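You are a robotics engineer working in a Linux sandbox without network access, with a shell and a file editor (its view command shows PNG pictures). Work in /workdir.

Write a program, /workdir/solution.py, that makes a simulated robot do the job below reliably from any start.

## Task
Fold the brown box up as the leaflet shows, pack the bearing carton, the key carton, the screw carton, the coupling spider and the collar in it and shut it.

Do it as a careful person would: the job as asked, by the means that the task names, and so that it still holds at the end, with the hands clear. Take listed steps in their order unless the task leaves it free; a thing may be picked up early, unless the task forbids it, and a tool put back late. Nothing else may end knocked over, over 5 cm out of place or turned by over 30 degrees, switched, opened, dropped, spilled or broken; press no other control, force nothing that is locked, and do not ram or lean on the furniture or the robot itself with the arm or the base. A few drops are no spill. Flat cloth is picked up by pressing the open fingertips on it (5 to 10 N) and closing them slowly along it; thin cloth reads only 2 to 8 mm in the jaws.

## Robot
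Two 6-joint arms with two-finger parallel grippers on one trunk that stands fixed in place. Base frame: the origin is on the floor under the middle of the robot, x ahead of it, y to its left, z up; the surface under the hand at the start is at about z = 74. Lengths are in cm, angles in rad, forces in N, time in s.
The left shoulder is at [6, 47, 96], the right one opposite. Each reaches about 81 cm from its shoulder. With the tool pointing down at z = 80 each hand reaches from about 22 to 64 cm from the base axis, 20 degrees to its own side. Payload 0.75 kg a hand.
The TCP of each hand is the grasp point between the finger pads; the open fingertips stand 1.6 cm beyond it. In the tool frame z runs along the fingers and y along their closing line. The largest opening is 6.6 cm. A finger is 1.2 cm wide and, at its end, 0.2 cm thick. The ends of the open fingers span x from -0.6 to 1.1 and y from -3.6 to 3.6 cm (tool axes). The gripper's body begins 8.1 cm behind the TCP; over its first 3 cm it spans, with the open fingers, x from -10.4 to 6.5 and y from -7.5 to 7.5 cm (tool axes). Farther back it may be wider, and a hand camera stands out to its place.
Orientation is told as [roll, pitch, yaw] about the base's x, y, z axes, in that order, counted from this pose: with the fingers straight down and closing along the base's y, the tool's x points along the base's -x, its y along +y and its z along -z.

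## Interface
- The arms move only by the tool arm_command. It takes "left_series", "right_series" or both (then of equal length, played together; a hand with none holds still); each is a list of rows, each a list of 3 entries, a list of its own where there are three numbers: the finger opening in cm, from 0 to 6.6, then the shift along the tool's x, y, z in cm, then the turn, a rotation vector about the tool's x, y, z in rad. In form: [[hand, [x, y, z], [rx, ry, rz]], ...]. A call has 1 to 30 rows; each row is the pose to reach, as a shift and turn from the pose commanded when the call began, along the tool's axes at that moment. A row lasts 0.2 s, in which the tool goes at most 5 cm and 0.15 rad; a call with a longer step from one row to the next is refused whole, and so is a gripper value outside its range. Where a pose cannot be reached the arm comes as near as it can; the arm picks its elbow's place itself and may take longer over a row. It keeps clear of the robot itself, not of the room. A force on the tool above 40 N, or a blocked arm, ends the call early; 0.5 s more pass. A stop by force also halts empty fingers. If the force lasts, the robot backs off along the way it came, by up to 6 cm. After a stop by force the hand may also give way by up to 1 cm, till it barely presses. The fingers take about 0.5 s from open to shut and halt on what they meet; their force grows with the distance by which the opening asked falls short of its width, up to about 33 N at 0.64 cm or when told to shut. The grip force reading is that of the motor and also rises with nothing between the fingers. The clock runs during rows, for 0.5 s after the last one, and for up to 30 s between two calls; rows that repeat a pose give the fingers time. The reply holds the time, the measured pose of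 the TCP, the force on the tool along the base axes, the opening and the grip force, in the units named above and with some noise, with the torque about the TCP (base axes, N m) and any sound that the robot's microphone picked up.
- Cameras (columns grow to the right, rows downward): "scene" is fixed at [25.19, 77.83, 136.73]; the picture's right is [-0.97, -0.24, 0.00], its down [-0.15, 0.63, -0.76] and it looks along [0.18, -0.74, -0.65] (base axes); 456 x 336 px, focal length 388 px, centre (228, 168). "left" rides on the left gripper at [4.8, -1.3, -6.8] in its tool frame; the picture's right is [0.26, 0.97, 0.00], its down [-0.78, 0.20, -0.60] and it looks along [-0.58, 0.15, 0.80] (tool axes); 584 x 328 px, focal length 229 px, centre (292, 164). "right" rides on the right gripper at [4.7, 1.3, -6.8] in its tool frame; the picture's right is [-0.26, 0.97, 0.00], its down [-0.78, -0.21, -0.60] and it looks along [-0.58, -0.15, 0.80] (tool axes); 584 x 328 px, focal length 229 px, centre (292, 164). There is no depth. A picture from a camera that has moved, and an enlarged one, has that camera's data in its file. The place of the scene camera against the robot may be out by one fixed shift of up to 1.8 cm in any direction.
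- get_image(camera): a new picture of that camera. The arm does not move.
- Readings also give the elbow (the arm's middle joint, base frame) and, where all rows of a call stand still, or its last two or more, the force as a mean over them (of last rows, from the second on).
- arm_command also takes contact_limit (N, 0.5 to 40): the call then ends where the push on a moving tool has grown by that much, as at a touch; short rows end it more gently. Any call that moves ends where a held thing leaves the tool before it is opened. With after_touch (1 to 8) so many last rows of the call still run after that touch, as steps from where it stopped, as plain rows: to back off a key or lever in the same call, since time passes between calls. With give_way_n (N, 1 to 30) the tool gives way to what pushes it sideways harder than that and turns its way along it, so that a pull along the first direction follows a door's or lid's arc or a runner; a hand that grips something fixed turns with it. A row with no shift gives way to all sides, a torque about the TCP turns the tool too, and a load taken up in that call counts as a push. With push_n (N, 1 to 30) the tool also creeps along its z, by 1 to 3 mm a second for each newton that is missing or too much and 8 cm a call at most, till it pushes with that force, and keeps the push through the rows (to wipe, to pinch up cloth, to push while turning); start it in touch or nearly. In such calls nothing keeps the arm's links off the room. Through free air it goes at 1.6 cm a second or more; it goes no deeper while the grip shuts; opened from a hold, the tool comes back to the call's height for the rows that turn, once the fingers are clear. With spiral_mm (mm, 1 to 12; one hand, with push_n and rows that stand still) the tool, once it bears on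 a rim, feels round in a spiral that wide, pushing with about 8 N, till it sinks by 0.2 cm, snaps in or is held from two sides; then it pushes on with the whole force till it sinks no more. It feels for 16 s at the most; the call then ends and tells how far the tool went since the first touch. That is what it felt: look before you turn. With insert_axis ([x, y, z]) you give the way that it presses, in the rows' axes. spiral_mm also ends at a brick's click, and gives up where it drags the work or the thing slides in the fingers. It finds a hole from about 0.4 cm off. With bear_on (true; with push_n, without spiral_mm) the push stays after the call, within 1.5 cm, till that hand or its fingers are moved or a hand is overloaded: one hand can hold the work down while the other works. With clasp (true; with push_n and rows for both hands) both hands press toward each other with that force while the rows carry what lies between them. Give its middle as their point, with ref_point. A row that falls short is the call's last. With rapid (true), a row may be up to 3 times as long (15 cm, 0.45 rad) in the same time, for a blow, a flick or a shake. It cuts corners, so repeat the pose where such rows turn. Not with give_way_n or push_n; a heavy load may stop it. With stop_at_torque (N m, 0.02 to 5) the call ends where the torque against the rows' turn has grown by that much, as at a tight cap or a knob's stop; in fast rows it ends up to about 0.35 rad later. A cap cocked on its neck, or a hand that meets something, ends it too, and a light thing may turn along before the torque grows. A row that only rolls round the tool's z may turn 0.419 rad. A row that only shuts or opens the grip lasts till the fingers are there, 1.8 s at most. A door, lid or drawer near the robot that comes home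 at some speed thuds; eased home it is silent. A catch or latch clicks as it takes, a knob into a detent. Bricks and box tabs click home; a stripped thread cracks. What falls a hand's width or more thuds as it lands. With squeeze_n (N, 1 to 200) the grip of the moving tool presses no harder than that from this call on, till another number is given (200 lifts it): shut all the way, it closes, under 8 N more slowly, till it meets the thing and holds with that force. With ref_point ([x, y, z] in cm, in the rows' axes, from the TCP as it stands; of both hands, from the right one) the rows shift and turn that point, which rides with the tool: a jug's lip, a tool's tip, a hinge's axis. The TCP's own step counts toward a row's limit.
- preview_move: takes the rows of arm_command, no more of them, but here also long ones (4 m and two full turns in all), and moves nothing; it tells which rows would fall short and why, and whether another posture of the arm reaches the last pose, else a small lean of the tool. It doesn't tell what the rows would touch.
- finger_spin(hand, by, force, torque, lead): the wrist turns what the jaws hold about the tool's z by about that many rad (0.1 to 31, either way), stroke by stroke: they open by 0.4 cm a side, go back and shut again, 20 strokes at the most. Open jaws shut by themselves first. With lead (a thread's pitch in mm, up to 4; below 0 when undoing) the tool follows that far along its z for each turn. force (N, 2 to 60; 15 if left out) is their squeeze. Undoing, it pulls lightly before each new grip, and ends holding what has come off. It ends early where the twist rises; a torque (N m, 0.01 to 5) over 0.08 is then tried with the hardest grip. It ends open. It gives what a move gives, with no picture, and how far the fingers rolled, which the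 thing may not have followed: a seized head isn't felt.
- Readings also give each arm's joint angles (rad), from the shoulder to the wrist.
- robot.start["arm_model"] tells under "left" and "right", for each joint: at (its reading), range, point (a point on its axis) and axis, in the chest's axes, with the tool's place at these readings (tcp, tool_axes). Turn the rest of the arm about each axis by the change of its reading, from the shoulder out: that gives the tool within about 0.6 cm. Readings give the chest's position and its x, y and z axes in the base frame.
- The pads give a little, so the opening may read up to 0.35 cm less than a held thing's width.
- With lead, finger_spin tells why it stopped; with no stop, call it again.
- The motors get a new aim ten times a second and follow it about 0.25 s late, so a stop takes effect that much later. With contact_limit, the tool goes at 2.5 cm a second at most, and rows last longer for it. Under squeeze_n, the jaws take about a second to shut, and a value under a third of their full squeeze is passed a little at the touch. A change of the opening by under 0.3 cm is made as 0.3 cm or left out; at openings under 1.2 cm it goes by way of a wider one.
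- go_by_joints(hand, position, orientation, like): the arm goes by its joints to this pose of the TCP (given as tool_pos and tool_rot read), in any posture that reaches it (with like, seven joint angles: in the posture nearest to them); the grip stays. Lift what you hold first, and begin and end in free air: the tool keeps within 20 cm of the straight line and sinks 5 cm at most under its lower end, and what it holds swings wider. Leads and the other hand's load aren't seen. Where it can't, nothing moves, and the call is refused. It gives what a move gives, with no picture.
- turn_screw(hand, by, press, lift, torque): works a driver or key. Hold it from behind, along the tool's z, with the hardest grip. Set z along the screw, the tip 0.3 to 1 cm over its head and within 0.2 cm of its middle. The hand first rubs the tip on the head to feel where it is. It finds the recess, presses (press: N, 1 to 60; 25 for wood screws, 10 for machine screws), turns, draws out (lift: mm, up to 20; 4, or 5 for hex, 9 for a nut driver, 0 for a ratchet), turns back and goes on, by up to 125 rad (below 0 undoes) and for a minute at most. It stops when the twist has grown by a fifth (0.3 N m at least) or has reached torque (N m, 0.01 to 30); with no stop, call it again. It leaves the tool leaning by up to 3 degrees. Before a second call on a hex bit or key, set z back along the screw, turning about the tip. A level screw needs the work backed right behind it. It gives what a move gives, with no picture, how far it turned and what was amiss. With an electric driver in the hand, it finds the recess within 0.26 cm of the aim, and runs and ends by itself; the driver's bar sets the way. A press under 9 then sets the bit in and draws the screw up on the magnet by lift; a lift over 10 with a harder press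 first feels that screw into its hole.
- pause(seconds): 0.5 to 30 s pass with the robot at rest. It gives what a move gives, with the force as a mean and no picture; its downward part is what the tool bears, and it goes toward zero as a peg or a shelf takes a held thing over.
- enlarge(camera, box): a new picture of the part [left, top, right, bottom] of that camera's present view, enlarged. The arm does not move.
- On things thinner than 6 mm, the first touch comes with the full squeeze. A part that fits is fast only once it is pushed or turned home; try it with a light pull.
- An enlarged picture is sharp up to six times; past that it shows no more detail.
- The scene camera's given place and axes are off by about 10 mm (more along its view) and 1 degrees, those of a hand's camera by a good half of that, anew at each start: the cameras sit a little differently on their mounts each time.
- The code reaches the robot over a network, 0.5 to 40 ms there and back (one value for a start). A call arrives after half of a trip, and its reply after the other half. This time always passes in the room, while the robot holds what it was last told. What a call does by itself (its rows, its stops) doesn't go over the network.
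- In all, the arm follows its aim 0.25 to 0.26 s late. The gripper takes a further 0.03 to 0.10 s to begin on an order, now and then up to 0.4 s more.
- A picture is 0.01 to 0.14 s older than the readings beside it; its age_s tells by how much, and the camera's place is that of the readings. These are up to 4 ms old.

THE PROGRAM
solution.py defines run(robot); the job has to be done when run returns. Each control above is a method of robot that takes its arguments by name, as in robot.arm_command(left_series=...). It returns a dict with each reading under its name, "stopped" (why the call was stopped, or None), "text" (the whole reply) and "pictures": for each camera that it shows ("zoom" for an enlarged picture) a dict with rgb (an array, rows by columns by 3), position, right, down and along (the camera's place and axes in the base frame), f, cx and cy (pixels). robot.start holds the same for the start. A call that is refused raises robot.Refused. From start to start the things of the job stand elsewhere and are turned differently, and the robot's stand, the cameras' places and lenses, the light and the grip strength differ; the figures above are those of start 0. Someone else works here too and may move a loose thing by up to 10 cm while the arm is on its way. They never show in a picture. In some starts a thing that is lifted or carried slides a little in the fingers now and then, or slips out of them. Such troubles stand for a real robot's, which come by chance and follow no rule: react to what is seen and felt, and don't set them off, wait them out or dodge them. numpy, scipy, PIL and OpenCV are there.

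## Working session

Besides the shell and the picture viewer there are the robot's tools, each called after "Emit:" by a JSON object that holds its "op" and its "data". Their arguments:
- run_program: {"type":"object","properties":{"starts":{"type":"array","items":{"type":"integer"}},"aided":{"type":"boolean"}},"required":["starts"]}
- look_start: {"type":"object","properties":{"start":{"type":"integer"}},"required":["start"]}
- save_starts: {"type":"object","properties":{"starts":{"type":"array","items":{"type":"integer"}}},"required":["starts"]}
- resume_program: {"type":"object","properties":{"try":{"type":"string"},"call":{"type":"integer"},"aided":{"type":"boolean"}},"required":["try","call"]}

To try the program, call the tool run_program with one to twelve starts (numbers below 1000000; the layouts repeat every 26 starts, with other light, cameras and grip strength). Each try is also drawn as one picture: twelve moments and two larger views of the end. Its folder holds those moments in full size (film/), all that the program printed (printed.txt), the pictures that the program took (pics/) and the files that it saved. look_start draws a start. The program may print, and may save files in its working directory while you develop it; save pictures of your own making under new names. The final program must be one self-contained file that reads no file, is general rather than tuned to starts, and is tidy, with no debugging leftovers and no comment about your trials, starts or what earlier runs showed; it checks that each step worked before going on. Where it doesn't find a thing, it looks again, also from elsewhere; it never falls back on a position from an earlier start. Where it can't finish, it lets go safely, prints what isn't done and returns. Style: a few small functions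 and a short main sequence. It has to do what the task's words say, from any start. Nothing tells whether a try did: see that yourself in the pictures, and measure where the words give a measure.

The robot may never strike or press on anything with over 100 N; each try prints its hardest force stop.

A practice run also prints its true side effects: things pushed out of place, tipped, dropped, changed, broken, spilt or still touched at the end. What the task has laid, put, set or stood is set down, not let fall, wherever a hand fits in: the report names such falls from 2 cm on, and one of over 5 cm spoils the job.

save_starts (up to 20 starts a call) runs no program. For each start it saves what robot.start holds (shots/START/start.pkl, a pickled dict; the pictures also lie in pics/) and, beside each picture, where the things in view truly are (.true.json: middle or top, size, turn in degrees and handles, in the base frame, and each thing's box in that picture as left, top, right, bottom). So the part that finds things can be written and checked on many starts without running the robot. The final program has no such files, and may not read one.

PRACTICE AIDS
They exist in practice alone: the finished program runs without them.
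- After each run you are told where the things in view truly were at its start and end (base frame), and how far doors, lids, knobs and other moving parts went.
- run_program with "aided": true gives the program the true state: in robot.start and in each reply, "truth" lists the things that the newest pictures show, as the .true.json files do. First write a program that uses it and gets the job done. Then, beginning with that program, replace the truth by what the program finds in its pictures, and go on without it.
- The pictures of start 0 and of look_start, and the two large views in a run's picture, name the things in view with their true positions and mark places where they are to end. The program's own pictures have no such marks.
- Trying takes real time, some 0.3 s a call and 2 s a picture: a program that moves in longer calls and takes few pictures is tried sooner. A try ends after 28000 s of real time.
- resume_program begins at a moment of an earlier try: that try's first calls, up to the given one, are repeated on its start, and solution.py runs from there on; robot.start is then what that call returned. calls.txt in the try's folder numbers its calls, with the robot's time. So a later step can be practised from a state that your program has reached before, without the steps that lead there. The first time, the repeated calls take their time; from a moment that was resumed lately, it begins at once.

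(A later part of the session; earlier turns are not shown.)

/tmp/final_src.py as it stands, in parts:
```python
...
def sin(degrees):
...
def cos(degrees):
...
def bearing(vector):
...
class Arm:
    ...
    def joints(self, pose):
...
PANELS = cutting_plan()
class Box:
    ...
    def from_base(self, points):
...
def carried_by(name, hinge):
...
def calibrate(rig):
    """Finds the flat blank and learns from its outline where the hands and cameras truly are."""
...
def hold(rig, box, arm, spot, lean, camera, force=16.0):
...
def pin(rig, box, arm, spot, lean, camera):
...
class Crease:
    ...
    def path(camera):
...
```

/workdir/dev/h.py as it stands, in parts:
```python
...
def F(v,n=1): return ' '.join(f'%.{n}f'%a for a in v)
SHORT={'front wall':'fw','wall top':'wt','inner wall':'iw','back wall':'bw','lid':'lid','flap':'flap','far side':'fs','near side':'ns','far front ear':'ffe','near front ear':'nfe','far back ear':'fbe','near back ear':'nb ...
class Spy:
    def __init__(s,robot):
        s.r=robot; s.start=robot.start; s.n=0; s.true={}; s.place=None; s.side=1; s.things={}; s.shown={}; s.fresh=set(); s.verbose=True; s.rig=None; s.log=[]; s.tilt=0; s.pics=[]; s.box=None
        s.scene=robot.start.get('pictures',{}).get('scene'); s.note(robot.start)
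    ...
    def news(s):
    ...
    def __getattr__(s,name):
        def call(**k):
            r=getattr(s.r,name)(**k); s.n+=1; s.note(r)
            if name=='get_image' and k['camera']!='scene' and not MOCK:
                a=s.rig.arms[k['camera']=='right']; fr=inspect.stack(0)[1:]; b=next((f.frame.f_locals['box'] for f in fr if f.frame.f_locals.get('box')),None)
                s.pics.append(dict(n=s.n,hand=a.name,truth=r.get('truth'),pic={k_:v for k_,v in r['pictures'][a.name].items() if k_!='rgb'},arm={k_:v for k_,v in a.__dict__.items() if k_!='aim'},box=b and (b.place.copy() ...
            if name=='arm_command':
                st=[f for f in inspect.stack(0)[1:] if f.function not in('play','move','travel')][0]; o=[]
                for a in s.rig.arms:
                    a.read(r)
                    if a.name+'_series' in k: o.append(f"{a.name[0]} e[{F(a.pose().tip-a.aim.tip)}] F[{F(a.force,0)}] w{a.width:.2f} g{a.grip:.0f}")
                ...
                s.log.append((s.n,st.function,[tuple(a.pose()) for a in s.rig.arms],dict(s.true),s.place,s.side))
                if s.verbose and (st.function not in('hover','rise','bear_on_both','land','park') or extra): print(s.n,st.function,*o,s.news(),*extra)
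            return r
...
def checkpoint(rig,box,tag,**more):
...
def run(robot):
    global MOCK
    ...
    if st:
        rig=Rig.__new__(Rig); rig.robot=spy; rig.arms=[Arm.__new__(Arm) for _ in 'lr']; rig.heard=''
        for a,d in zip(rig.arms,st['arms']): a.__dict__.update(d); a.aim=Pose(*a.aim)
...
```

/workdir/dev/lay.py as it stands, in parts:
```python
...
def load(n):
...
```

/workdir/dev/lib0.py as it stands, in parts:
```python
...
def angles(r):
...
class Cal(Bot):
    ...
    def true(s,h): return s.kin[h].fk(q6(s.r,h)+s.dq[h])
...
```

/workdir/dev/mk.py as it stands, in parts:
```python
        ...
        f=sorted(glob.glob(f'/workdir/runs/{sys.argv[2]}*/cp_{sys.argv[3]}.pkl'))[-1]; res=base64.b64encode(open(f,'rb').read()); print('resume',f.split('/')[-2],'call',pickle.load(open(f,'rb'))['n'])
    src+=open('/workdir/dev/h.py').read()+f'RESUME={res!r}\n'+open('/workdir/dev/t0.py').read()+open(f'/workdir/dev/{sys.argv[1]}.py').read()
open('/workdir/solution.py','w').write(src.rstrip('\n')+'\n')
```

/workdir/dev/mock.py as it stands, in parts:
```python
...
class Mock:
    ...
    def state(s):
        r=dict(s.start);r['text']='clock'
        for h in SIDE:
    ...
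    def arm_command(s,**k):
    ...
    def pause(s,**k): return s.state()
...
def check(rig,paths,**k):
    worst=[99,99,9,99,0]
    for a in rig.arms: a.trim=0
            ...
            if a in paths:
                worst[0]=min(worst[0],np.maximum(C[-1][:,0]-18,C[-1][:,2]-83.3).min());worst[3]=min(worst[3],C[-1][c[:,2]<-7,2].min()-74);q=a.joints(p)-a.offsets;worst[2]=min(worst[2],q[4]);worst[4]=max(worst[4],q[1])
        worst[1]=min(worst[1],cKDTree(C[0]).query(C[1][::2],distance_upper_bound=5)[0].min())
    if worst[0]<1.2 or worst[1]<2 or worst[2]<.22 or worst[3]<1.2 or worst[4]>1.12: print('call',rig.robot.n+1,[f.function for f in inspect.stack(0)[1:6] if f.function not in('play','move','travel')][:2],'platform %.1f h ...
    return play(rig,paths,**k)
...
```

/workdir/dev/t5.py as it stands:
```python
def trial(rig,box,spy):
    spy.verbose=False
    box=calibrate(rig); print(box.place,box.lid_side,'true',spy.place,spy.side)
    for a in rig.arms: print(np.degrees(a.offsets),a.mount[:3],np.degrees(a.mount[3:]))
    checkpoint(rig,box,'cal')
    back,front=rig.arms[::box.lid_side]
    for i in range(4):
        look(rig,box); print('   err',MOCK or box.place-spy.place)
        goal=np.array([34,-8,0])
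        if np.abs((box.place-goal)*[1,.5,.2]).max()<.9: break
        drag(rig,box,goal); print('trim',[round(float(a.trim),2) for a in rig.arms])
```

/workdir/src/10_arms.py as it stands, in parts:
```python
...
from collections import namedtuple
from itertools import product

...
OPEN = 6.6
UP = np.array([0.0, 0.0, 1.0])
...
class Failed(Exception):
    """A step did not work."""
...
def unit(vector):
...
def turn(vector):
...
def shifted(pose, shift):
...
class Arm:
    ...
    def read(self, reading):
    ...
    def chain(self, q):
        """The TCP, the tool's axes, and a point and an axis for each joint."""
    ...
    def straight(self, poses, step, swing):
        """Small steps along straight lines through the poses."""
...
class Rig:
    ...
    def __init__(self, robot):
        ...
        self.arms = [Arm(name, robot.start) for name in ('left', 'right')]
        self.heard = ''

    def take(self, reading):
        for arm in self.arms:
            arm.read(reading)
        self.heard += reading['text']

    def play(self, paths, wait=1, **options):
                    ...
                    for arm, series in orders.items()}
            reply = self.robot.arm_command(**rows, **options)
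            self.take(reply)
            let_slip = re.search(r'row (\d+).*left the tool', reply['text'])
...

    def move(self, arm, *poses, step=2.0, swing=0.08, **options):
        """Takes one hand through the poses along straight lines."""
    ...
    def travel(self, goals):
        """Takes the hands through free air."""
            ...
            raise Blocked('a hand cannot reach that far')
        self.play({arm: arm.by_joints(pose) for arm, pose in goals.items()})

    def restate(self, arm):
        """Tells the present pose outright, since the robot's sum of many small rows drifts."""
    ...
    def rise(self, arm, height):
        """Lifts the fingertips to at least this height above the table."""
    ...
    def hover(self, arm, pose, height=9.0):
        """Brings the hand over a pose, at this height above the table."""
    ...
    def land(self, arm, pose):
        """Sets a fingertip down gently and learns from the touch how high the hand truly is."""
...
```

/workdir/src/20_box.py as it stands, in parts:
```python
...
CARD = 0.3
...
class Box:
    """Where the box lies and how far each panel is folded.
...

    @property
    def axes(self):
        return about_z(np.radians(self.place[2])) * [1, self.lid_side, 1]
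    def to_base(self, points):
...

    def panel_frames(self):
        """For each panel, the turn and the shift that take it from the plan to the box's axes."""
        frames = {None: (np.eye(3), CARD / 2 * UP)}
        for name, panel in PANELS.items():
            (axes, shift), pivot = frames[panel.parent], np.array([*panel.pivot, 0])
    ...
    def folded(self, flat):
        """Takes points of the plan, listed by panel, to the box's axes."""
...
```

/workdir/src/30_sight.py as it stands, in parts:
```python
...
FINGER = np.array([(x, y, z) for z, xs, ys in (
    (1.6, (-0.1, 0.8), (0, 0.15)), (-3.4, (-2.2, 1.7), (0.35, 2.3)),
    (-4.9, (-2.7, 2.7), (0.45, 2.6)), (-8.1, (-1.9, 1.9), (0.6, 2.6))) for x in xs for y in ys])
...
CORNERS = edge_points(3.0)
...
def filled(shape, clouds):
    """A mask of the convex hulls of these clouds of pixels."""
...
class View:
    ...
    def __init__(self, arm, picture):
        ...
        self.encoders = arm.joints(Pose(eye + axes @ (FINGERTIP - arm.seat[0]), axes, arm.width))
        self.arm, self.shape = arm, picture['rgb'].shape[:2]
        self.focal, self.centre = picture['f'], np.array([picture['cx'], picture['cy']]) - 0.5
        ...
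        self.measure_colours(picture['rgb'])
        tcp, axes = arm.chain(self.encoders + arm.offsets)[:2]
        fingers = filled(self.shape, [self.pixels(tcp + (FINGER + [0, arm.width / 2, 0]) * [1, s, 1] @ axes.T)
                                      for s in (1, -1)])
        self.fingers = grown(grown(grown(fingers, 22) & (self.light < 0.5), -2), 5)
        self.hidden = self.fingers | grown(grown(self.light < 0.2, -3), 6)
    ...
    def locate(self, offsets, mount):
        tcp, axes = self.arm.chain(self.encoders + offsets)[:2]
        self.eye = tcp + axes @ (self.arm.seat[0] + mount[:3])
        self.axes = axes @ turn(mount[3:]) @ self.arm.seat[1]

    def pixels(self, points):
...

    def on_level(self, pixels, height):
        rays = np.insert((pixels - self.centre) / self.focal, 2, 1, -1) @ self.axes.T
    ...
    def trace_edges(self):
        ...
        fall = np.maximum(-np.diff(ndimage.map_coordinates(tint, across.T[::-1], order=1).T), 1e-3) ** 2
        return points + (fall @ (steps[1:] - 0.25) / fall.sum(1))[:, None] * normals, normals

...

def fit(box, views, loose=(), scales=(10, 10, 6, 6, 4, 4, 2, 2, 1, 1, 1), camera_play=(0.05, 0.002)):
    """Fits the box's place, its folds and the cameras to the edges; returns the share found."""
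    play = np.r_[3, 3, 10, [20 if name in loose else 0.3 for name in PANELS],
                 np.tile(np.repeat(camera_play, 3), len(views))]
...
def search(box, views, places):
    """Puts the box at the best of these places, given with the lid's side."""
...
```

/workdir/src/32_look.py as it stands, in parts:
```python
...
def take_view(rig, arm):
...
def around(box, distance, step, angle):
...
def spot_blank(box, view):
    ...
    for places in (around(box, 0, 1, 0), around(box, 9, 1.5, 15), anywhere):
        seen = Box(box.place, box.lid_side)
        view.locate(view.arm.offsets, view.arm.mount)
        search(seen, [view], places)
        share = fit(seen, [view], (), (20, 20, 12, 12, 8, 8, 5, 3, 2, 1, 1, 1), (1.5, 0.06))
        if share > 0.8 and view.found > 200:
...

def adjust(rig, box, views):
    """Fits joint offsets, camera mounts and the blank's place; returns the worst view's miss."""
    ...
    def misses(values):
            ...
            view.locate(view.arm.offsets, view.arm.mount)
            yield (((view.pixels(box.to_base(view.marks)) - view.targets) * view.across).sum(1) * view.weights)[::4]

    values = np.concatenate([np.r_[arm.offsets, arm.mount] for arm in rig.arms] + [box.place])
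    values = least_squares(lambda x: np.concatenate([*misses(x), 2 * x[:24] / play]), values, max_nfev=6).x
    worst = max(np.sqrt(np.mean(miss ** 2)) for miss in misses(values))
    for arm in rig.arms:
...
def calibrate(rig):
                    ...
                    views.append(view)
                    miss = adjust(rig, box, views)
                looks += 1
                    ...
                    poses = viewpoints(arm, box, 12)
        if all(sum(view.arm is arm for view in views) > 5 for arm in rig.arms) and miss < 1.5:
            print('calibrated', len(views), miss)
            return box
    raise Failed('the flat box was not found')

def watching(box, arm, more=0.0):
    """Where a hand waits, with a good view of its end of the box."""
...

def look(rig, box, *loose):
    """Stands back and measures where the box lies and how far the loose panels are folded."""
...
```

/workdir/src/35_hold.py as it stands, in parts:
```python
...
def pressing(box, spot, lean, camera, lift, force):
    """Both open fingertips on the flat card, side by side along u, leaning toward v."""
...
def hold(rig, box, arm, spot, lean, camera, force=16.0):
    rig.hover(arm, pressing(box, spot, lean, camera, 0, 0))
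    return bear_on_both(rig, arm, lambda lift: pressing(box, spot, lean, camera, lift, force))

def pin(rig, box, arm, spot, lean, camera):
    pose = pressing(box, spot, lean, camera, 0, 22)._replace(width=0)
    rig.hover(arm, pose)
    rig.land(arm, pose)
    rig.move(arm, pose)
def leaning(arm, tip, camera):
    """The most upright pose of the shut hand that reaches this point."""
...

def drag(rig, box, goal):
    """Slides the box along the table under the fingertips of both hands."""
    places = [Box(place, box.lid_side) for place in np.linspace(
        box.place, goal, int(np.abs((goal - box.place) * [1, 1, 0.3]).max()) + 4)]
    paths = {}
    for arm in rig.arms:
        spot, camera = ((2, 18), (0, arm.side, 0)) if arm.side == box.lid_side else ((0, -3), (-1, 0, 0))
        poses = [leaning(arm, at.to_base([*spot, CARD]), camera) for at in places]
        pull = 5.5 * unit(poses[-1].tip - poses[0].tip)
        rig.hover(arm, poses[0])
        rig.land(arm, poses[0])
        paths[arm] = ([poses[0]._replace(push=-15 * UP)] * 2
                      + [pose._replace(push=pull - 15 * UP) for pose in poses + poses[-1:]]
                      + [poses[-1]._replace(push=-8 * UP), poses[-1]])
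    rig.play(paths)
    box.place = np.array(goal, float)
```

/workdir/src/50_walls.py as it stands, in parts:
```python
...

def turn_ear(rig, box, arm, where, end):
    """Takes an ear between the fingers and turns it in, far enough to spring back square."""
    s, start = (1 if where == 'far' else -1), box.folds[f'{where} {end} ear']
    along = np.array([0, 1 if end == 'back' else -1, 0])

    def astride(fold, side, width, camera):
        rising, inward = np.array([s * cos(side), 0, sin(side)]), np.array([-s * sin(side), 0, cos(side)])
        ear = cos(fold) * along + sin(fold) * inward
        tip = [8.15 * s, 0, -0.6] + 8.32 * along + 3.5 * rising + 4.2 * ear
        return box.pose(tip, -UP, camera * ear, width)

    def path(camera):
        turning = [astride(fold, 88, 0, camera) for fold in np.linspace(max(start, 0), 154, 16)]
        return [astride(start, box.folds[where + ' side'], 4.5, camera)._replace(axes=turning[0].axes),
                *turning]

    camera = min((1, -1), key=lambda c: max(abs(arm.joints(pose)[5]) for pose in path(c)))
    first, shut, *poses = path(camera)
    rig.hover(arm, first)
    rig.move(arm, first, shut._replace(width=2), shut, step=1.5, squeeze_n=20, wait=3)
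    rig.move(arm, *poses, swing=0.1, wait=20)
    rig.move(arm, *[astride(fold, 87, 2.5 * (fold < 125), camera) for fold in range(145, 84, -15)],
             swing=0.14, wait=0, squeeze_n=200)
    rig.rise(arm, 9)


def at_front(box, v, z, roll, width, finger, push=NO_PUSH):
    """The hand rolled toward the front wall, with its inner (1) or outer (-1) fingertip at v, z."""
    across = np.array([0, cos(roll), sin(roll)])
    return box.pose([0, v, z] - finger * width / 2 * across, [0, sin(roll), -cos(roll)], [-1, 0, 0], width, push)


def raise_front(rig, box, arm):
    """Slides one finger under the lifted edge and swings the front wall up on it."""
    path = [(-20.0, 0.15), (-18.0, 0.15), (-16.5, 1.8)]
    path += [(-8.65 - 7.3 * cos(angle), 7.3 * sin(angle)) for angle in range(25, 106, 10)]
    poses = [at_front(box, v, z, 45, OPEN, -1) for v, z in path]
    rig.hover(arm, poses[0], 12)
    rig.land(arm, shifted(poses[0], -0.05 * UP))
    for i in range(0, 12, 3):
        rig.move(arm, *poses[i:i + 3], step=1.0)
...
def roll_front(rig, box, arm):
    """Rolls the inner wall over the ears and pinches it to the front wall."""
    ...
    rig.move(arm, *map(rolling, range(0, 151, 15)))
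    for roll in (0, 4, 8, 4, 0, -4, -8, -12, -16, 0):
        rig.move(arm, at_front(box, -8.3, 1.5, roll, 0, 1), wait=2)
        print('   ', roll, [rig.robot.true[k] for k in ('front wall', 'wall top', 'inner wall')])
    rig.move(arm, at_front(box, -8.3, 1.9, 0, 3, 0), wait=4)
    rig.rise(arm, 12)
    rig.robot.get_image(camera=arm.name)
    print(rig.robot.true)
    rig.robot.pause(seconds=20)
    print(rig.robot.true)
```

View /workdir/view/a.png

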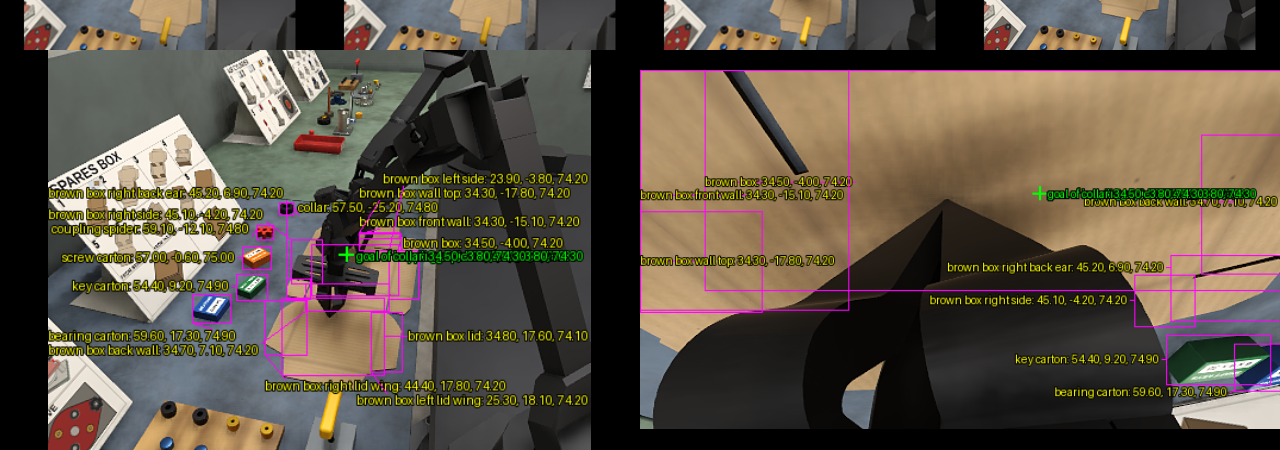

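```bash
cd /workdir
python - <<'E'
import re
def sub(f,a,b,n=1):
    s=open(f).read(); assert s.count(a)>=1,(f,a); open(f,'w').write(s.replace(a,b) if n==0 else s.replace(a,b,n))
f='src/30_sight.py'
sub(f,'''        tcp, axes = arm.chain(self.encoders + arm.offsets)[:2]
        fingers = filled(self.shape, [self.pixels(tcp + (FINGER + [0, arm.width / 2, 0]) * [1, s, 1] @ axes.T)
                                      for s in (1, -1)])
''','''        fingers = filled(self.shape, self.finger_pixels())
''')
sub(f,"self.arm, self.shape = arm, picture['rgb'].shape[:2]","self.arm, self.opening, self.shape = arm, arm.width, picture['rgb'].shape[:2]")
sub(f,'''        tcp, axes = self.arm.chain(self.encoders + offsets)[:2]
        self.eye = tcp + axes @ (self.arm.seat[0] + mount[:3])
        self.axes = axes @ turn(mount[3:]) @ self.arm.seat[1]
''','''        self.tcp, self.hand = self.arm.chain(self.encoders + offsets)[:2]
        self.eye = self.tcp + self.hand @ (self.arm.seat[0] + mount[:3])
        self.axes = self.hand @ turn(mount[3:]) @ self.arm.seat[1]
''')
sub(f,'''    def on_level(''','''    def finger_pixels(self):
        corners = FINGER + [0, self.opening / 2, 0]
        return self.pixels(self.tcp + np.array([corners, corners * [1, -1, 1]]) @ self.hand.T)

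    def on_level(''')
sub(f,"(fall @ (steps[1:] - 0.25) / fall.sum(1))","(fall @ steps[1:] / fall.sum(1))")
sub(f,"def fit(box, views, loose=(), scales=(10, 10, 6, 6, 4, 4, 2, 2, 1, 1, 1), camera_play=(0.05, 0.002)):",
"def fit(box, views, loose=(), scales=(10, 10, 6, 6, 4, 4, 2, 2, 1, 1, 1), place_play=(3, 3, 10),\n        camera_play=(0.05, 0.002)):")
sub(f,"play = np.r_[3, 3, 10, [20","play = np.r_[place_play, [20")
open(f,'a').write('''

def recognise(box, views, loose):
    """Refines the expected place and folds, trying each loose panel at all angles."""
    def agreement(name, fold):
        other = box.copy()
        other.folds[name] = fold
        corners = other.to_base(other.folded(CORNERS))
        return sum(view.agreement(corners) for view in views) - 0.3 * abs(fold - box.folds[name])

    fit(box, views)
    for name in loose * 2:
        box.folds[name] = max([box.folds[name], *range(0, 121, 8)], key=partial(agreement, name))
    return fit(box, views, loose, (4, 4, 3, 2, 2, 1, 1, 1))
''')
sub('src/10_arms.py','from itertools','from functools import partial\nfrom itertools')
f='src/20_box.py'
sub(f,'''    @property
    def axes''','''    def copy(self):
        other = Box(self.place, self.lid_side)
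        other.folds.update(self.folds)
        return other

    @property
    def axes''')
sub(f,"\n\n\n    def panel_frames","\n\n    def panel_frames")
f='src/32_look.py'
sub(f,"(20, 20, 12, 12, 8, 8, 5, 3, 2, 1, 1, 1), (1.5, 0.06))","(20, 20, 12, 12, 8, 8, 5, 3, 2, 1, 1, 1), camera_play=(1.5, 0.06))")
sub(f,"seen = Box(box.place, box.lid_side)","seen = box.copy()")
sub(f,'''def adjust(rig, box, views):''','''def spot_fingertips(views):
    """The pixels of the two fingertips in the views of one hand."""
    dark = np.float32(np.median([view.light for view in views], 0) < 0.6)
    tips = []
    for corners in views[0].finger_pixels():
        x, y = corners[0].astype(int)
        drawn = np.float32(filled(dark.shape, [corners])[y - 12:y + 24, x - 18:x + 18])
        misfit = cv2.matchTemplate(dark[y - 26:y + 38, x - 32:x + 32], drawn, cv2.TM_SQDIFF)
        tips.append(corners[0] + cv2.minMaxLoc(misfit)[2] - 14)
    return np.array(tips)


def adjust(rig, box, views, fingertips):''')
sub(f,'''* view.weights)[::4]
''','''* view.weights)[::4]
            if view.arm in fingertips:
                yield (view.finger_pixels()[:, 0] - fingertips[view.arm]).ravel()
''')
sub(f,"    worst = max(np.sqrt(np.mean(miss ** 2)) for miss in misses(values))","    worst = max(np.sqrt(np.mean(miss ** 2)) for miss in misses(values) if len(miss) > 4)")
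sub(f,"miss = adjust(rig, box, views)","adjust(rig, box, views, {})")
sub(f,'''        if all(sum(view.arm is arm for view in views) > 5 for arm in rig.arms) and miss < 1.5:
            print('calibrated', len(views), miss)
            return box
''','''        own = {arm: [view for view in views if view.arm is arm] for arm in rig.arms}
        if min(map(len, own.values())) > 5:
            if adjust(rig, box, views, {arm: spot_fingertips(own[arm]) for arm in own}) < 1.8:
                return box
''')
s=open(f).read(); s=s[:s.index('def look(')]+'''def stand_back(rig, box, more=0.0):
    for arm in rig.arms:
        rig.rise(arm, 10)
    rig.travel({arm: watching(box, arm, more) for arm in rig.arms})


def look(rig, box, *loose):
    """Stands back and measures where the box lies and how far the loose panels are folded."""
    for more in (0, 25, -15):
        stand_back(rig, box, more)
        views = [take_view(rig, arm) for arm in rig.arms]
        for places in (around(box, 0, 1, 0), around(box, 12, 1.5, 30)):
            seen = box.copy()
            search(seen, views, places)
            share = recognise(seen, views, loose)
            if share > 0.7:
                box.place, box.folds = seen.place, seen.folds
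                return share
    raise Failed('the box was not recognised')


def glance(rig, box, arm):
    """Checks from close by that the box has not moved, and refines its place for this hand."""
    view, seen = take_view(rig, arm), box.copy()
    share = fit(seen, [view], (), (6, 4, 3, 2, 2, 1, 1), place_play=(0.3, 0.3, 0.5), camera_play=(0.01, 0.001))
    if share > 0.55:
        box.place = seen.place
    elif share < 0.35 and view.expected > 120:
        raise Failed('the box is not where it was')
    return share, view.expected


def approach(rig, box, arm, pose, height=9.0):
    rig.hover(arm, pose, height)
    glance(rig, box, arm)


def let_go(rig):
    """Opens the hands, lifts them off the work and frees their grip of any limit."""
    for arm in rig.arms:
        arm.aim = arm.pose()
        free = arm.aim._replace(width=min(arm.width + 2, OPEN))
        for pose in (free, shifted(free, 5 * (UP - free.axes[:, 2]))):
            with suppress(Blocked):
                rig.play({arm: arm.straight([pose], 1.5, 0.1)}, wait=3, squeeze_n=200)


def until(rig, box, goal, done, step, loose=(), tries=4):
    """Repeats a step until a look at the box shows that it has worked."""
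    while not done():
        if not tries:
            raise Failed(f'could not {goal}')
        tries -= 1
        try:
            step()
        except Failed as trouble:
            print(f'While trying to {goal}: {trouble}')
            let_go(rig)
        look(rig, box, *loose)
'''
open(f,'w').write(s)
f='src/10_arms.py'
sub(f,'from functools','from contextlib import suppress\nfrom functools')
sub(f,"for arm, pose in goals.items()})\n\n    def restate","for arm, pose in goals.items()}, wait=4)\n\n    def restate")
sub(f,"            reply = self.robot.arm_command(**rows, **options)\n","            reply = self.robot.arm_command(**rows, **options)\n")
sub(f,'''    def take(self, reading):''','''    def ends(self, box):
        """The arm on the side of the lid, and the one on the side of the front wall."""
        return self.arms[::box.lid_side]

    def take(self, reading):''')
f='src/35_hold.py'
s=open(f).read(); s=s[:s.index('def drag(')]+'''def drag(rig, box, goal):
    """Slides the box along the table under the fingertips of both hands."""
    lid_spot = next((spot for spot in ([0, 25, CARD], [3, 25, CARD], [3, 21, CARD])
                     if box.to_base(spot)[0] > 28 and abs(box.to_base(spot)[1]) < 24), [3, 17, CARD])
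    floor_spot = [0, -7 if box.folds['front wall'] < 45 else -3, CARD]
    back, front = rig.ends(box)
    grips = (back, lid_spot, (0, back.side, 0)), (front, floor_spot, (-1, 0, 0))
    for arm, spot, camera in grips:
        approach(rig, box, arm, leaning(arm, box.to_base(spot), camera))
        rig.land(arm, leaning(arm, box.to_base(spot), camera))
    places = np.linspace(box.place, goal, int(np.abs((goal - box.place) * [1.5, 1.5, 0.6]).max()) + 4)
    paths = {}
    for arm, spot, camera in grips:
        poses = [leaning(arm, Box(place, box.lid_side).to_base(spot), camera) for place in places]
        way = poses[-1].tip - poses[0].tip
        way /= max(np.linalg.norm(way), 1.0)
        press = 7 + 4 * np.linalg.norm(way) - 2 * way @ unit(poses[0].tip - arm.shoulder)
        paths[arm] = ([poses[0]._replace(push=-press * UP)] * 2
                      + [pose._replace(push=5 * way - press * UP) for pose in poses + poses[-1:] * 2]
                      + poses[-1:])
    box.place = goal.copy()
    rig.play(paths)


def bring(rig, box, x, y, v=0.0):
    """Lays the box square at a place that suits the next step; it matters most at this v."""
    goal = Box([x, y * box.lid_side, 0], box.lid_side)

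    def there():
        miss = box.to_base([0, v, 0]) - goal.to_base([0, v, 0])
        return abs(miss[0]) < 0.9 and abs(miss[1]) < 1.2 and abs(box.place[2]) < 3.5

    until(rig, box, 'slide the box into reach', there, partial(drag, rig, box, goal.place), tries=7)
'''
s=s.replace("    rig.hover(arm, pressing(box, spot, lean, camera, 0, 0))\n","    approach(rig, box, arm, pressing(box, spot, lean, camera, 0, 0))\n")
s=s.replace('''    pose = pressing(box, spot, lean, camera, 0, 22)._replace(width=0)
    rig.hover(arm, pose)
''','''    approach(rig, box, arm, pressing(box, spot, lean, camera, 0, 0))
    pose = pressing(box, spot, lean, camera, 0, 20)._replace(width=0)
    rig.move(arm, arm.aim._replace(width=0), wait=2)
''')
s=s.replace("approach(rig, box, arm, leaning(arm, box.to_base(spot), camera))\n","approach(rig, box, arm, leaning(arm, box.to_base(spot), camera)._replace(width=OPEN))\n        rig.move(arm, arm.aim._replace(width=0), wait=2)\n")
open(f,'w').write('\n'+s)
E
cat > /tmp/k.py <<'E'
import sys; sys.path.insert(0,'/workdir/dev')
from lay import load
for n in range(26):
    th=load(n); print(n,[(k,t.get('centre'),t.get('size')) for k,t in th.items() if not k.startswith('brown') and not any(w in k for w in('carton','spider','collar'))][:3])
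E
python /tmp/k.py | cut -c1-200; grep -l "hex key" runs/*/printed.txt 2>/dev/null | head -2; ls shots/4 shots/4/pics
```

```text
0 []
1 [('yellow hex key', [30.5, 51.5, 80.0], [7.2, 1.6, 10.8]), ('scrap tray', [60.0, -64.0, 75.5], [10.0, 17.0, 3.0])]
2 []
3 []
4 [('yellow hex key', [30.5, 31.5, 80.0], [7.2, 1.6, 10.8])]
5 []
6 [('bush plate', [35.0, 75.5, 75.9], [17.4, 10.4, 3.7]), ('spacer sleeve', [42.5, 62.0, 76.1], [2.2, 2.2, 4.2]), ('star knob', [35.0, 60.0, 75.1], [3.6, 3.1, 2.3])]
7 []
8 []
9 []
10 []
11 []
12 []
13 [('yellow hex key', [30.5, 31.5, 80.0], [7.2, 1.6, 10.8])]
14 [('yellow hex key', [30.5, 41.5, 80.0], [7.2, 1.6, 10.8])]
15 []
16 []
17 []
18 []
19 []
20 [('yellow hex key', [30.5, 41.5, 80.0], [7.2, 1.6, 10.8])]
21 []
22 [('yellow hex key', [30.5, 41.5, 80.0], [7.2, 1.6, 10.8]), ('small drill bush', [44.9, 41.0, 75.7], [1.8, 1.8, 2.2]), ('key block', [30.5, 41.5, 76.1], [6.0, 6.0, 4.2])]
23 []
24 []
25 []
shots/4:
pics
start.pkl

shots/4/pics:
000_left.json
000_left.png
000_left.true.json
000_right.json
000_right.png
000_right.true.json
000_scene.json
000_scene.png
000_scene.true.json
```

```bash
cd /workdir; cat > dev/ed.py <<'E'
def sub(f,a,b):
    import glob; f=glob.glob('/workdir/src/'+f+'*')[0] if f[0].isdigit() else f
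    s=open(f).read(); assert s.count(a)==1,(f,a,s.count(a)); open(f,'w').write(s.replace(a,b))
def redef(f,name,text):
    """replace a def/class/method by name"""
    import glob,re; f=glob.glob('/workdir/src/'+f+'*')[0]; s=open(f).read()
    m=list(re.finditer(r'^( *)(def|class) '+name+r'\b',s,re.M)); assert len(m)==1,(name,len(m)); m=m[0]
    e=re.compile(r'\n+(?=^ {0,%d}\S)|\n*\Z'%len(m[1]),re.M).search(s,m.end())
    open(f,'w').write(s[:m.start()]+text.strip('\n')+s[e.start():] if text else s[:m.start()]+s[e.end():])
E
python - <<'E'
exec(open('dev/ed.py').read())
redef('32','approach','''
def approach(rig, box, arm, pose, height=9.0):
    """Brings the hand over a pose, with a last glance at the box between the open fingers."""
    rig.hover(arm, pose._replace(width=OPEN), height)
    glance(rig, box, arm)
    if pose.width < OPEN:
        rig.move(arm, arm.aim._replace(width=pose.width))
''')
sub('35','''    approach(rig, box, arm, pressing(box, spot, lean, camera, 0, 0))
    pose = pressing(box, spot, lean, camera, 0, 20)._replace(width=0)
    rig.move(arm, arm.aim._replace(width=0), wait=2)
''','''    approach(rig, box, arm, pressing(box, spot, lean, camera, 0, 0)._replace(width=0))
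    pose = pressing(box, spot, lean, camera, 0, 21)._replace(width=0)
''')
sub('35',"._replace(width=OPEN))\n        rig.move(arm, arm.aim._replace(width=0), wait=2)\n",")\n")
sub('30',"        box.folds[name] = max([box.folds[name], *range(0, 121, 8)], key=partial(agreement, name))",
"        folds = box.folds[name], *range(-56 if name.endswith(' ear') else 0, 121, 8)\n        box.folds[name] = max(folds, key=partial(agreement, name))")
E
cat > src/40_crease.py <<'E'


# ------------------------------------------------------------------------------------ creasing

# Where the box lies for work on its near and its far panels, with the lid toward the left.
FOR_NEAR_SIDE, FOR_FAR_PANELS, FOR_NEAR_WING = (39.5, -8), (33, -8), (39.5, -14)

# For each panel: the box's place, the hand (0 on the lid's side), a point of the hinge, the way
# outward, the panel's length, and the camera's side and the hand's tilt for lifting and swinging.
Layout = namedtuple('Layout', 'station hand hinge outward length lifting swinging')
LAYOUTS = {
    'near side': Layout(FOR_NEAR_SIDE, 1, (-8.15, -1.5), (-1, 0), 4.85, (0, -1, 10), (0, 1, -25)),
    'far side': Layout(FOR_FAR_PANELS, 1, (8.15, -1.5), (1, 0), 4.85, (0, -1, 10), (0, 1, -25)),
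    'inner wall': Layout(FOR_FAR_PANELS, 1, (0, -14.12), (0, -1), 4.38, (-1, 0, 10), None),
    'far wing': Layout(FOR_FAR_PANELS, 0, (7.7, 24), (1, 0), 4.1, (0, 1, 10), (0, -1, -22)),
    'near wing': Layout(FOR_NEAR_WING, 0, (-7.7, 24), (-1, 0), 4.1, (0, 1, 10), (0, -1, -18)),
    'flap': Layout(FOR_NEAR_WING, 0, (0, 29.75), (0, 1), 3.97, (1, 0, 10), (1, 0, 5)),
}


class Crease:
    """Poses of a hand that is open across a panel's hinge.

    Points and forces are (outward from the hinge, up from the table).
    """

    def __init__(self, box, layout, stance):
        self.box, self.tilt = box, stance[2]
        self.hinge, self.camera = np.array([*layout.hinge, 0.0]), np.array([*stance[:2], 0.0])
        self.plane = np.array([[*layout.outward, 0.0], UP])

    def pose(self, point, roll, width=OPEN, push=(0, 0)):
        """The outer fingertip is at the point, and the hand is rolled in over the hinge."""
        across, square = np.array([[cos(roll), sin(roll)], [sin(roll), -cos(roll)]]) @ self.plane
        fingers = cos(self.tilt) * square - sin(self.tilt) * self.camera
        camera = cos(self.tilt) * self.camera + sin(self.tilt) * square
        tip = self.hinge + point @ self.plane - width / 2 * across - 0.45 * np.sign(self.tilt) * camera
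        return self.box.pose(tip, fingers, camera, width, push @ self.plane)

    def outer_tip(self, pose):
        corner = pose.tip + 0.45 * np.sign(self.tilt) * pose.axes[:, 0]
        tips = corner + np.outer([-0.5, 0.5], pose.width * pose.axes[:, 1])
        return max((self.box.from_base(tips) - self.hinge) @ self.plane.T, key=lambda tip: tip[0])


def outside(fold, radius):
    """A point on a panel's outer face."""
    return radius * np.array([cos(fold), sin(fold)]) + CARD / 2 * np.array([sin(fold), 1 - cos(fold)])


def pinch_up(rig, box, name):
    """Lifts a flat panel a little by one fingertip pressed against its edge.

    The other fingertip bears on the card behind the hinge and slides toward it meanwhile,
    so that its friction keeps up the pinch.
    """
    layout = LAYOUTS[name]
    arm, crease = rig.ends(box)[layout.hand], Crease(box, layout, layout.lifting)
    length, width = layout.length, layout.length + 0.9

    def standing(lift, gap=0.0, push=(-4, -20)):
        return crease.pose((length + gap, max(lift, 0)), bearing([width, lift - CARD]), width, push)

    def pinching(fold):
        span = outside(fold, length) + [0.1, lift - CARD]
        pose = crease.pose(outside(fold, length), bearing(span), np.linalg.norm(span), (-6, -20))
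        return pose._replace(width=length - min(0.3 * fold, 1.2))

    bring(rig, box, *layout.station, layout.hinge[1])
    approach(rig, box, arm, standing(-0.4, 0.7))
    rig.land(arm, standing(-0.4, 0.7))
    rig.move(arm, standing(-0.4, 0.7, (0, -1)), standing(-0.4, -0.7, (0, -1)), step=0.3)
    crease.hinge += (crease.outer_tip(arm.pose())[0] - length) * crease.plane[0]
    rig.move(arm, standing(-0.3))
    ground = crease.outer_tip(arm.pose())[1]
    for lift in np.arange(-0.2, 0.6, 0.08):
        rig.move(arm, standing(lift), wait=0)
        gap = crease.outer_tip(arm.pose())[1] - ground
        if gap > 0.03:
            break
    lift -= gap
    rig.move(arm, standing(lift))
    rig.move(arm, pinching(0), squeeze_n=24, wait=3)
    rig.move(arm, *map(pinching, (1, 2, 3, 4, *range(6, 43, 3))), wait=8)
    rig.move(arm, crease.pose((length + 0.7, 2.0), 10), squeeze_n=200)
    box.folds[name] = 15


def swing_over(rig, box, name, pinned, most, force, lean=4):
    """Takes a lifted edge on the finger's face, swings the panel over and lets the crease set."""
    layout = LAYOUTS[name]
    arm, crease = rig.ends(box)[layout.hand], Crease(box, layout, layout.swinging)

    def pushing(fold, push=5.0):
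        roll, width = np.interp(fold, [40, 130], [-4, -lean]), np.interp(fold, [60, 120], [OPEN, 2.5])
        if fold < 80:
            depth = np.interp(fold, [14, 45], [0.9, 1.1]) * np.array([cos(80), sin(80)])
            return crease.pose(outside(fold, layout.length) - depth, roll, width, (-push, 0))
        return crease.pose(outside(fold, layout.length - 1.1), roll, width, (-push * sin(fold), push * cos(fold)))

    def beside():
        return crease.pose((layout.length + 0.7, 0), -4)

    bring(rig, box, *layout.station, layout.hinge[1], leeway=2.5)
    pin(rig, box, rig.ends(box)[1 - layout.hand], *pinned)
    approach(rig, box, arm, beside())
    rig.land(arm, beside())
    rig.move(arm, shifted(beside(), 0.1 * UP), *map(pushing, np.linspace(12, 40, 8)))
    rig.move(arm, *map(pushing, np.linspace(45, 90, 8)))
    rig.move(arm, *map(pushing, np.linspace(95, most, 8)), pushing(most, force))
    rig.robot.pause(seconds=10)
    rig.move(arm, *[pushing(fold, 0) for fold in np.linspace(most, 80, 6)], crease.pose((2, 9), -4), wait=0)
    box.folds[name] = 0.6 * most


def lift_edge(rig, box, name):
    until(rig, box, f'lift the {name}', lambda: box.folds[name] > 9, partial(pinch_up, rig, box, name), (name,), 6)


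def fold_up(rig, box, name, wanted, swings):
    """Folds a panel till it stays at the wanted angle, by these swings, each firmer than the last."""
    lift_edge(rig, box, name)
    until(rig, box, f'fold the {name}', lambda: box.folds[name] > wanted,
          lambda: swing_over(rig, box, name, *swings.pop(0)),
          tuple(other for other in PANELS if carried_by(other, name)), len(swings))


def fold_sides(rig, box):
    for name, u in (('near side', 1), ('far side', -1)):
        fold_up(rig, box, name, 87, [(((u, 3), -36, -1), 150, force) for force in (18, 21, 24, 24)])


def fold_lid_edges(rig, box):
    pinned = (0, 17.5), 36, 1
    for name in ('far wing', 'near wing'):
        fold_up(rig, box, name, 86, [(pinned, most, 8) for most in (152, 157, 162, 162)])
    fold_up(rig, box, 'flap', 54, [(pinned, most, 6, 20) for most in (108, 114, 120, 120)])
E
python - <<'E'
exec(open('/workdir/dev/ed.py').read())
redef('50','turn_ear','''
def turn_ear(rig, box, arm, where, end):
    """Takes an ear between the fingers and turns it in, far enough to spring back square."""
    s, name = (1 if where == 'far' else -1), f'{where} {end} ear'
    start, along = box.folds[name], np.array([0, 1 if end == 'back' else -1, 0])
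    fingers = np.array([0.05, -0.08, 0]) * (name == 'far back ear') - UP

    def astride(fold, side, width, camera):
        rising, inward = np.array([s * cos(side), 0, sin(side)]), np.array([-s * sin(side), 0, cos(side)])
        ear = cos(fold) * along + sin(fold) * inward
        tip = [8.15 * s, 0, -0.6] + 8.32 * along + 3.5 * rising + 4.2 * ear
        return box.pose(tip, fingers, camera * ear, width)

    def path(camera):
        turning = [astride(fold, 88, 0, camera) for fold in np.linspace(max(start, 0), 154, 16)]
        return [astride(start, box.folds[where + ' side'], 4.5, camera)._replace(axes=turning[0].axes),
                *turning]

    camera = min((1, -1), key=lambda c: max(abs(arm.joints(pose)[5]) for pose in path(c)))
    approach(rig, box, arm, path(camera)[0])
    first, shut, *poses = path(camera)
    rig.move(arm, first, shut._replace(width=2), shut, step=1.5, squeeze_n=20, wait=3)
    rig.move(arm, *poses, swing=0.1, wait=20)
    rig.move(arm, *[astride(fold, 87, 2.5 * (fold < 125), camera) for fold in range(145, 84, -15)],
             swing=0.14, wait=0, squeeze_n=200)
    rig.rise(arm, 9)
    box.folds[name] = 82


def fold_ears(rig, box, end):
    """Turns in the two ears at this end, while the other hand holds the other end down."""
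    def left_out():
        return [where for where in ('far', 'near') if box.folds[f'{where} {end} ear'] < 55]

    def step():
        back, front = rig.ends(box)
        bring(rig, box, *FOR_FAR_PANELS, leeway=1.0 if end == 'back' else 2.0)
        hold(rig, box, *((front, (0, -11.5), 25, 1) if end == 'back' else (back, (0, 15), -10, -1)))
        for where in left_out():
            turn_ear(rig, box, back if end == 'back' else front, where, end)

    until(rig, box, f'turn in the {end} ears', lambda: not left_out(), step, (f'far {end} ear', f'near {end} ear'))
''')
s=open('src/50_walls.py').read(); s=s[:s.index("    for roll in (0, 4, 8")]+'''    for roll in (0, 4, 8, 4, 0, -4, -8, -12, -16, 0):
        rig.move(arm, at_front(box, -8.3, 1.5, roll, 0, 1), wait=2)
    rig.move(arm, at_front(box, -8.3, 1.9, 0, 3, 0), wait=4)
    box.folds.update({'front wall': 90, 'wall top': 70, 'inner wall': 108})


def press_home(rig, box, arm):
    """Presses the rolled wall down and tells whether its tabs were heard to click in."""
    def on_top(height, force):
        return box.pose([0, -8.15, height], -UP, [0, -1, 0], 5, -force * UP)

    approach(rig, box, arm, on_top(6, 0))
    rig.move(arm, on_top(6, 0))
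    for force in (0, 8, 16, 24):
        rig.move(arm, on_top(5.1, force), step=0.4)
    box.folds.update(dict.fromkeys(FRONT, 90))


def fold_front(rig, box):
    def step():
        back, front = rig.ends(box)
        bring(rig, box, *FOR_FAR_PANELS, leeway=2.0)
        pin(rig, box, back, (0, 7), -22, -1)
        raise_front(rig, box, front)
        roll_front(rig, box, front)
        press_home(rig, box, front)

    rig.clicks = 0
    until(rig, box, 'lock the front wall', lambda: rig.clicks >= 2 and box.folds['front wall'] > 80, step, FRONT, 1)


def fold_box(rig, box):
    fold_sides(rig, box)
    lift_edge(rig, box, 'inner wall')
    fold_ears(rig, box, 'back')
    fold_ears(rig, box, 'front')
    fold_front(rig, box)
    fold_lid_edges(rig, box)
'''
s=s.replace("def turn_ear(","FRONT = 'front wall', 'wall top', 'inner wall'\n\n\ndef turn_ear(")
s=s.replace('''    poses = [at_front(box, v, z, 45, OPEN, -1) for v, z in path]
    rig.hover(arm, poses[0], 12)
''','''    approach(rig, box, arm, at_front(box, *path[0], 45, OPEN, -1), 12)
    poses = [at_front(box, v, z, 45, OPEN, -1) for v, z in path]
''')
open('src/50_walls.py','w').write(s)
sub('10',"        self.heard = ''\n\n    def ends","        self.clicks = 0\n\n    def ends")
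sub('10',"        self.heard += reading['text']","        self.clicks += reading['text'].partition('heard:')[2].count('click')")
sub('10',"        self.heard = ''\n","")
sub('35','''def bring(rig, box, x, y, v=0.0):''','''def bring(rig, box, x, y, v=0.0, leeway=1.0):''')
sub('35',"return abs(miss[0]) < 0.9 and abs(miss[1]) < 1.2 and abs(box.place[2]) < 3.5","return (np.abs([*miss[:2], box.place[2]]) < leeway * np.array([0.9, 1.2, 3.5])).all()")
sub('/workdir/dev/h.py',"rig.heard=''","rig.clicks=0")
E
cat > dev/t0.py <<'E'
def wrap(name,after):
    f=globals()[name]
    def g(rig,box,*a,**k):
        before=box.place.copy(); r=f(rig,box,*a,**k)
        if not MOCK: after(rig.robot,rig,box,before,r,*a)
        return r
    globals()[name]=g
def _look(s,rig,box,before,r,*loose):
    print(s.n,'LOOK %.2f @'%r,F(box.place),'err',F(box.place-s.place,2),*[f"{SHORT[k]} {box.folds[k]:.0f}/{s.true.get(k,0):.0f}{'' if k in s.fresh else '?'}" for k in loose],'trim',F([a.trim for a in rig.arms],2))
wrap('look',_look)
wrap('glance',lambda s,rig,box,before,r,arm:print('   glance',arm.name[0],inspect.stack(0)[3].function,'%.2f %d'%r,'d',F(box.place-before,2)) if r[0]<.7 or np.abs((box.place-before)*[1,1,.3]).max()>.2 else None)
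def s_sides(rig,box): look(rig,box); fold_sides(rig,box)
def s_ears(rig,box): lift_edge(rig,box,'inner wall'); fold_ears(rig,box,'back'); fold_ears(rig,box,'front')
def s_front(rig,box): fold_front(rig,box)
def s_wings(rig,box): fold_lid_edges(rig,box)
def s_pack(rig,box): pack(rig,box)
def s_lid(rig,box): shut(rig,box)
STAGES=['cal','sides','ears','front','wings','pack','lid']; LAST='lid'; LOUD=()
def trial(rig,box,spy):
    spy.verbose=False; todo=STAGES[STAGES.index(spy.more['stage'] if box else 'cal')+1:STAGES.index(LAST)+1]
    if not box:
        box=calibrate(rig); checkpoint(rig,box,'cal',stage='cal')
    for st in todo: globals()['s_'+st](rig,box); checkpoint(rig,box,st,stage=st)
E
echo "LAST='wings'" > dev/t5.py
python - <<'E'
exec(open('/workdir/dev/ed.py').read())
sub('/workdir/dev/h.py',"if s.verbose and (st.function not in('hover','rise','bear_on_both','land','park') or extra): print(s.n,st.function,*o,s.news(),*extra)",
"""line=' '.join([str(s.n),st.function,*o,s.news(),*extra])
                if not MOCK:
                    print(line,file=s.full,flush=True)
                    if st.function in LOUD: print(line)""")
sub('/workdir/dev/h.py',"s.pics=[]; s.box=None","s.pics=[]; s.box=None; s.full=MOCK or open('full.txt','w')")
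sub('/workdir/dev/mock.py',"worst=[99,99,9,99,0]","worst=[99,99,9,99,0,99]")
sub('/workdir/dev/mock.py',"worst[4]=max(worst[4],q[1])","worst[4]=max(worst[4],q[1]);worst[5]=min(worst[5],*[np.linalg.norm(np.maximum(np.abs(C[-1]-[x,KEY,z])-h,0),axis=1).min() for x,z,h in((30.5,84.6,[.8,3.6,.8]),(30.5,80,[.4,.4,5]),(30.5,76.1,[3,3,2.1]),(47.5,75.5,[9.5,5,1.5]))])")
sub('/workdir/dev/mock.py',"or worst[4]>1.12:","or worst[4]>1.14 or worst[5]<2:")
sub('/workdir/dev/mock.py',"q2 %.2f'%","q2 %.2f key %.1f'%")
sub('/workdir/dev/mock.py',"g=runpy","KEY=float(sys.argv[2]) if len(sys.argv)>2 else 41.5\ng=runpy")
E
python dev/mk.py t5; time python dev/mock.py 4 31.5 2>&1 | cut -c1-170 | tail -40
```

```text
CHECKPOINT cal 81
CHECKPOINT sides 211
CHECKPOINT ears 295
call 325 ['roll_front', 'step'] platform 8.5 hands 2.0 q5 1.06 body z 8.8 q2 0.64 key 34.2
call 338 ['rise', 'stand_back'] platform 7.2 hands 0.9 q5 0.63 body z 7.7 q2 0.75 key 13.8
call 339 ['rise', 'stand_back'] platform 7.2 hands 0.9 q5 0.86 body z 14.6 q2 0.41 key 33.9
FAILED could not lock the front wall ['run', 'trial', 's_front', 'fold_front', 'until']
real	0m13.313s
user	0m18.017s
sys	0m0.153s
```

```bash
cd /workdir; python - <<'E'
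exec(open('/workdir/dev/ed.py').read())
sub('50',"    box.folds.update(dict.fromkeys(FRONT, 90))","    rig.move(arm, on_top(6, 0), shifted(on_top(10, 0), box.axes @ [0, -5, 0]))\n    box.folds.update(dict.fromkeys(FRONT, 90))")
sub('/workdir/dev/mock.py',"r['text']='clock'","r['text']='clock'+' heard: click'*any(f.function=='press_home' for f in inspect.stack(0))")
E
python dev/mk.py t5; python dev/mock.py 4 31.5 2>&1 | cut -c1-170 | tail -20 & python dev/mock.py 20 41.5 2>&1 | cut -c1-170 | tail -20; wait
```

```text
CHECKPOINT cal 81
CHECKPOINT sides 211
CHECKPOINT ears 295
call 325 ['roll_front', 'step'] platform 8.5 hands 2.0 q5 1.06 body z 8.8 q2 0.64 key 34.2
CHECKPOINT front 343
CHECKPOINT wings 496
CHECKPOINT cal 81
CHECKPOINT sides 213
call 290 ['turn_ear', 'step'] platform 1.2 hands 99.0 q5 0.61 body z 11.7 q2 0.29 key 7.3
CHECKPOINT ears 300
call 312 ['land', 'raise_front'] platform 7.8 hands 99.0 q5 0.76 body z 5.2 q2 0.40 key 0.0
call 313 ['land', 'raise_front'] platform 7.8 hands 99.0 q5 0.76 body z 4.0 q2 0.45 key 0.0
call 314 ['raise_front', 'step'] platform 7.7 hands 99.0 q5 0.73 body z 4.0 q2 0.45 key 0.0
call 318 ['raise_front', 'step'] platform 7.7 hands 99.0 q5 0.63 body z 10.4 q2 0.29 key 0.0
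call 319 ['roll_front', 'step'] platform 7.8 hands 99.0 q5 0.78 body z 5.4 q2 0.39 key 0.0
call 320 ['roll_front', 'step'] platform 7.7 hands 99.0 q5 0.68 body z 4.7 q2 0.43 key 0.5
call 330 ['roll_front', 'step'] platform 7.6 hands 1.9 q5 1.07 body z 8.8 q2 0.65 key 17.3
CHECKPOINT front 348
CHECKPOINT wings 518
```

```bash
cd /workdir; python - <<'E'
exec(open('/workdir/dev/ed.py').read())
sub('50',"        bring(rig, box, *FOR_FAR_PANELS, leeway=2.0)\n        pin","        bring(rig, box, 33, -8 if box.lid_side > 0 else 2, leeway=2.0)  # clear of the tools on the left\n        pin")
E
python dev/mk.py t5; python dev/mock.py 20 41.5 2>&1 | cut -c1-170 | grep -v CHECK & python dev/mock.py 24 56.5 2>&1 | cut -c1-170 | grep -v CHECK; wait
```

```text
call 330 ['roll_front', 'step'] platform 8.4 hands 1.9 q5 1.07 body z 8.8 q2 0.64 key 58.4
call 290 ['turn_ear', 'step'] platform 1.2 hands 99.0 q5 0.61 body z 11.7 q2 0.29 key 7.3
call 348 ['roll_front', 'step'] platform 8.6 hands 1.9 q5 1.34 body z 8.8 q2 0.90 key 27.1
```

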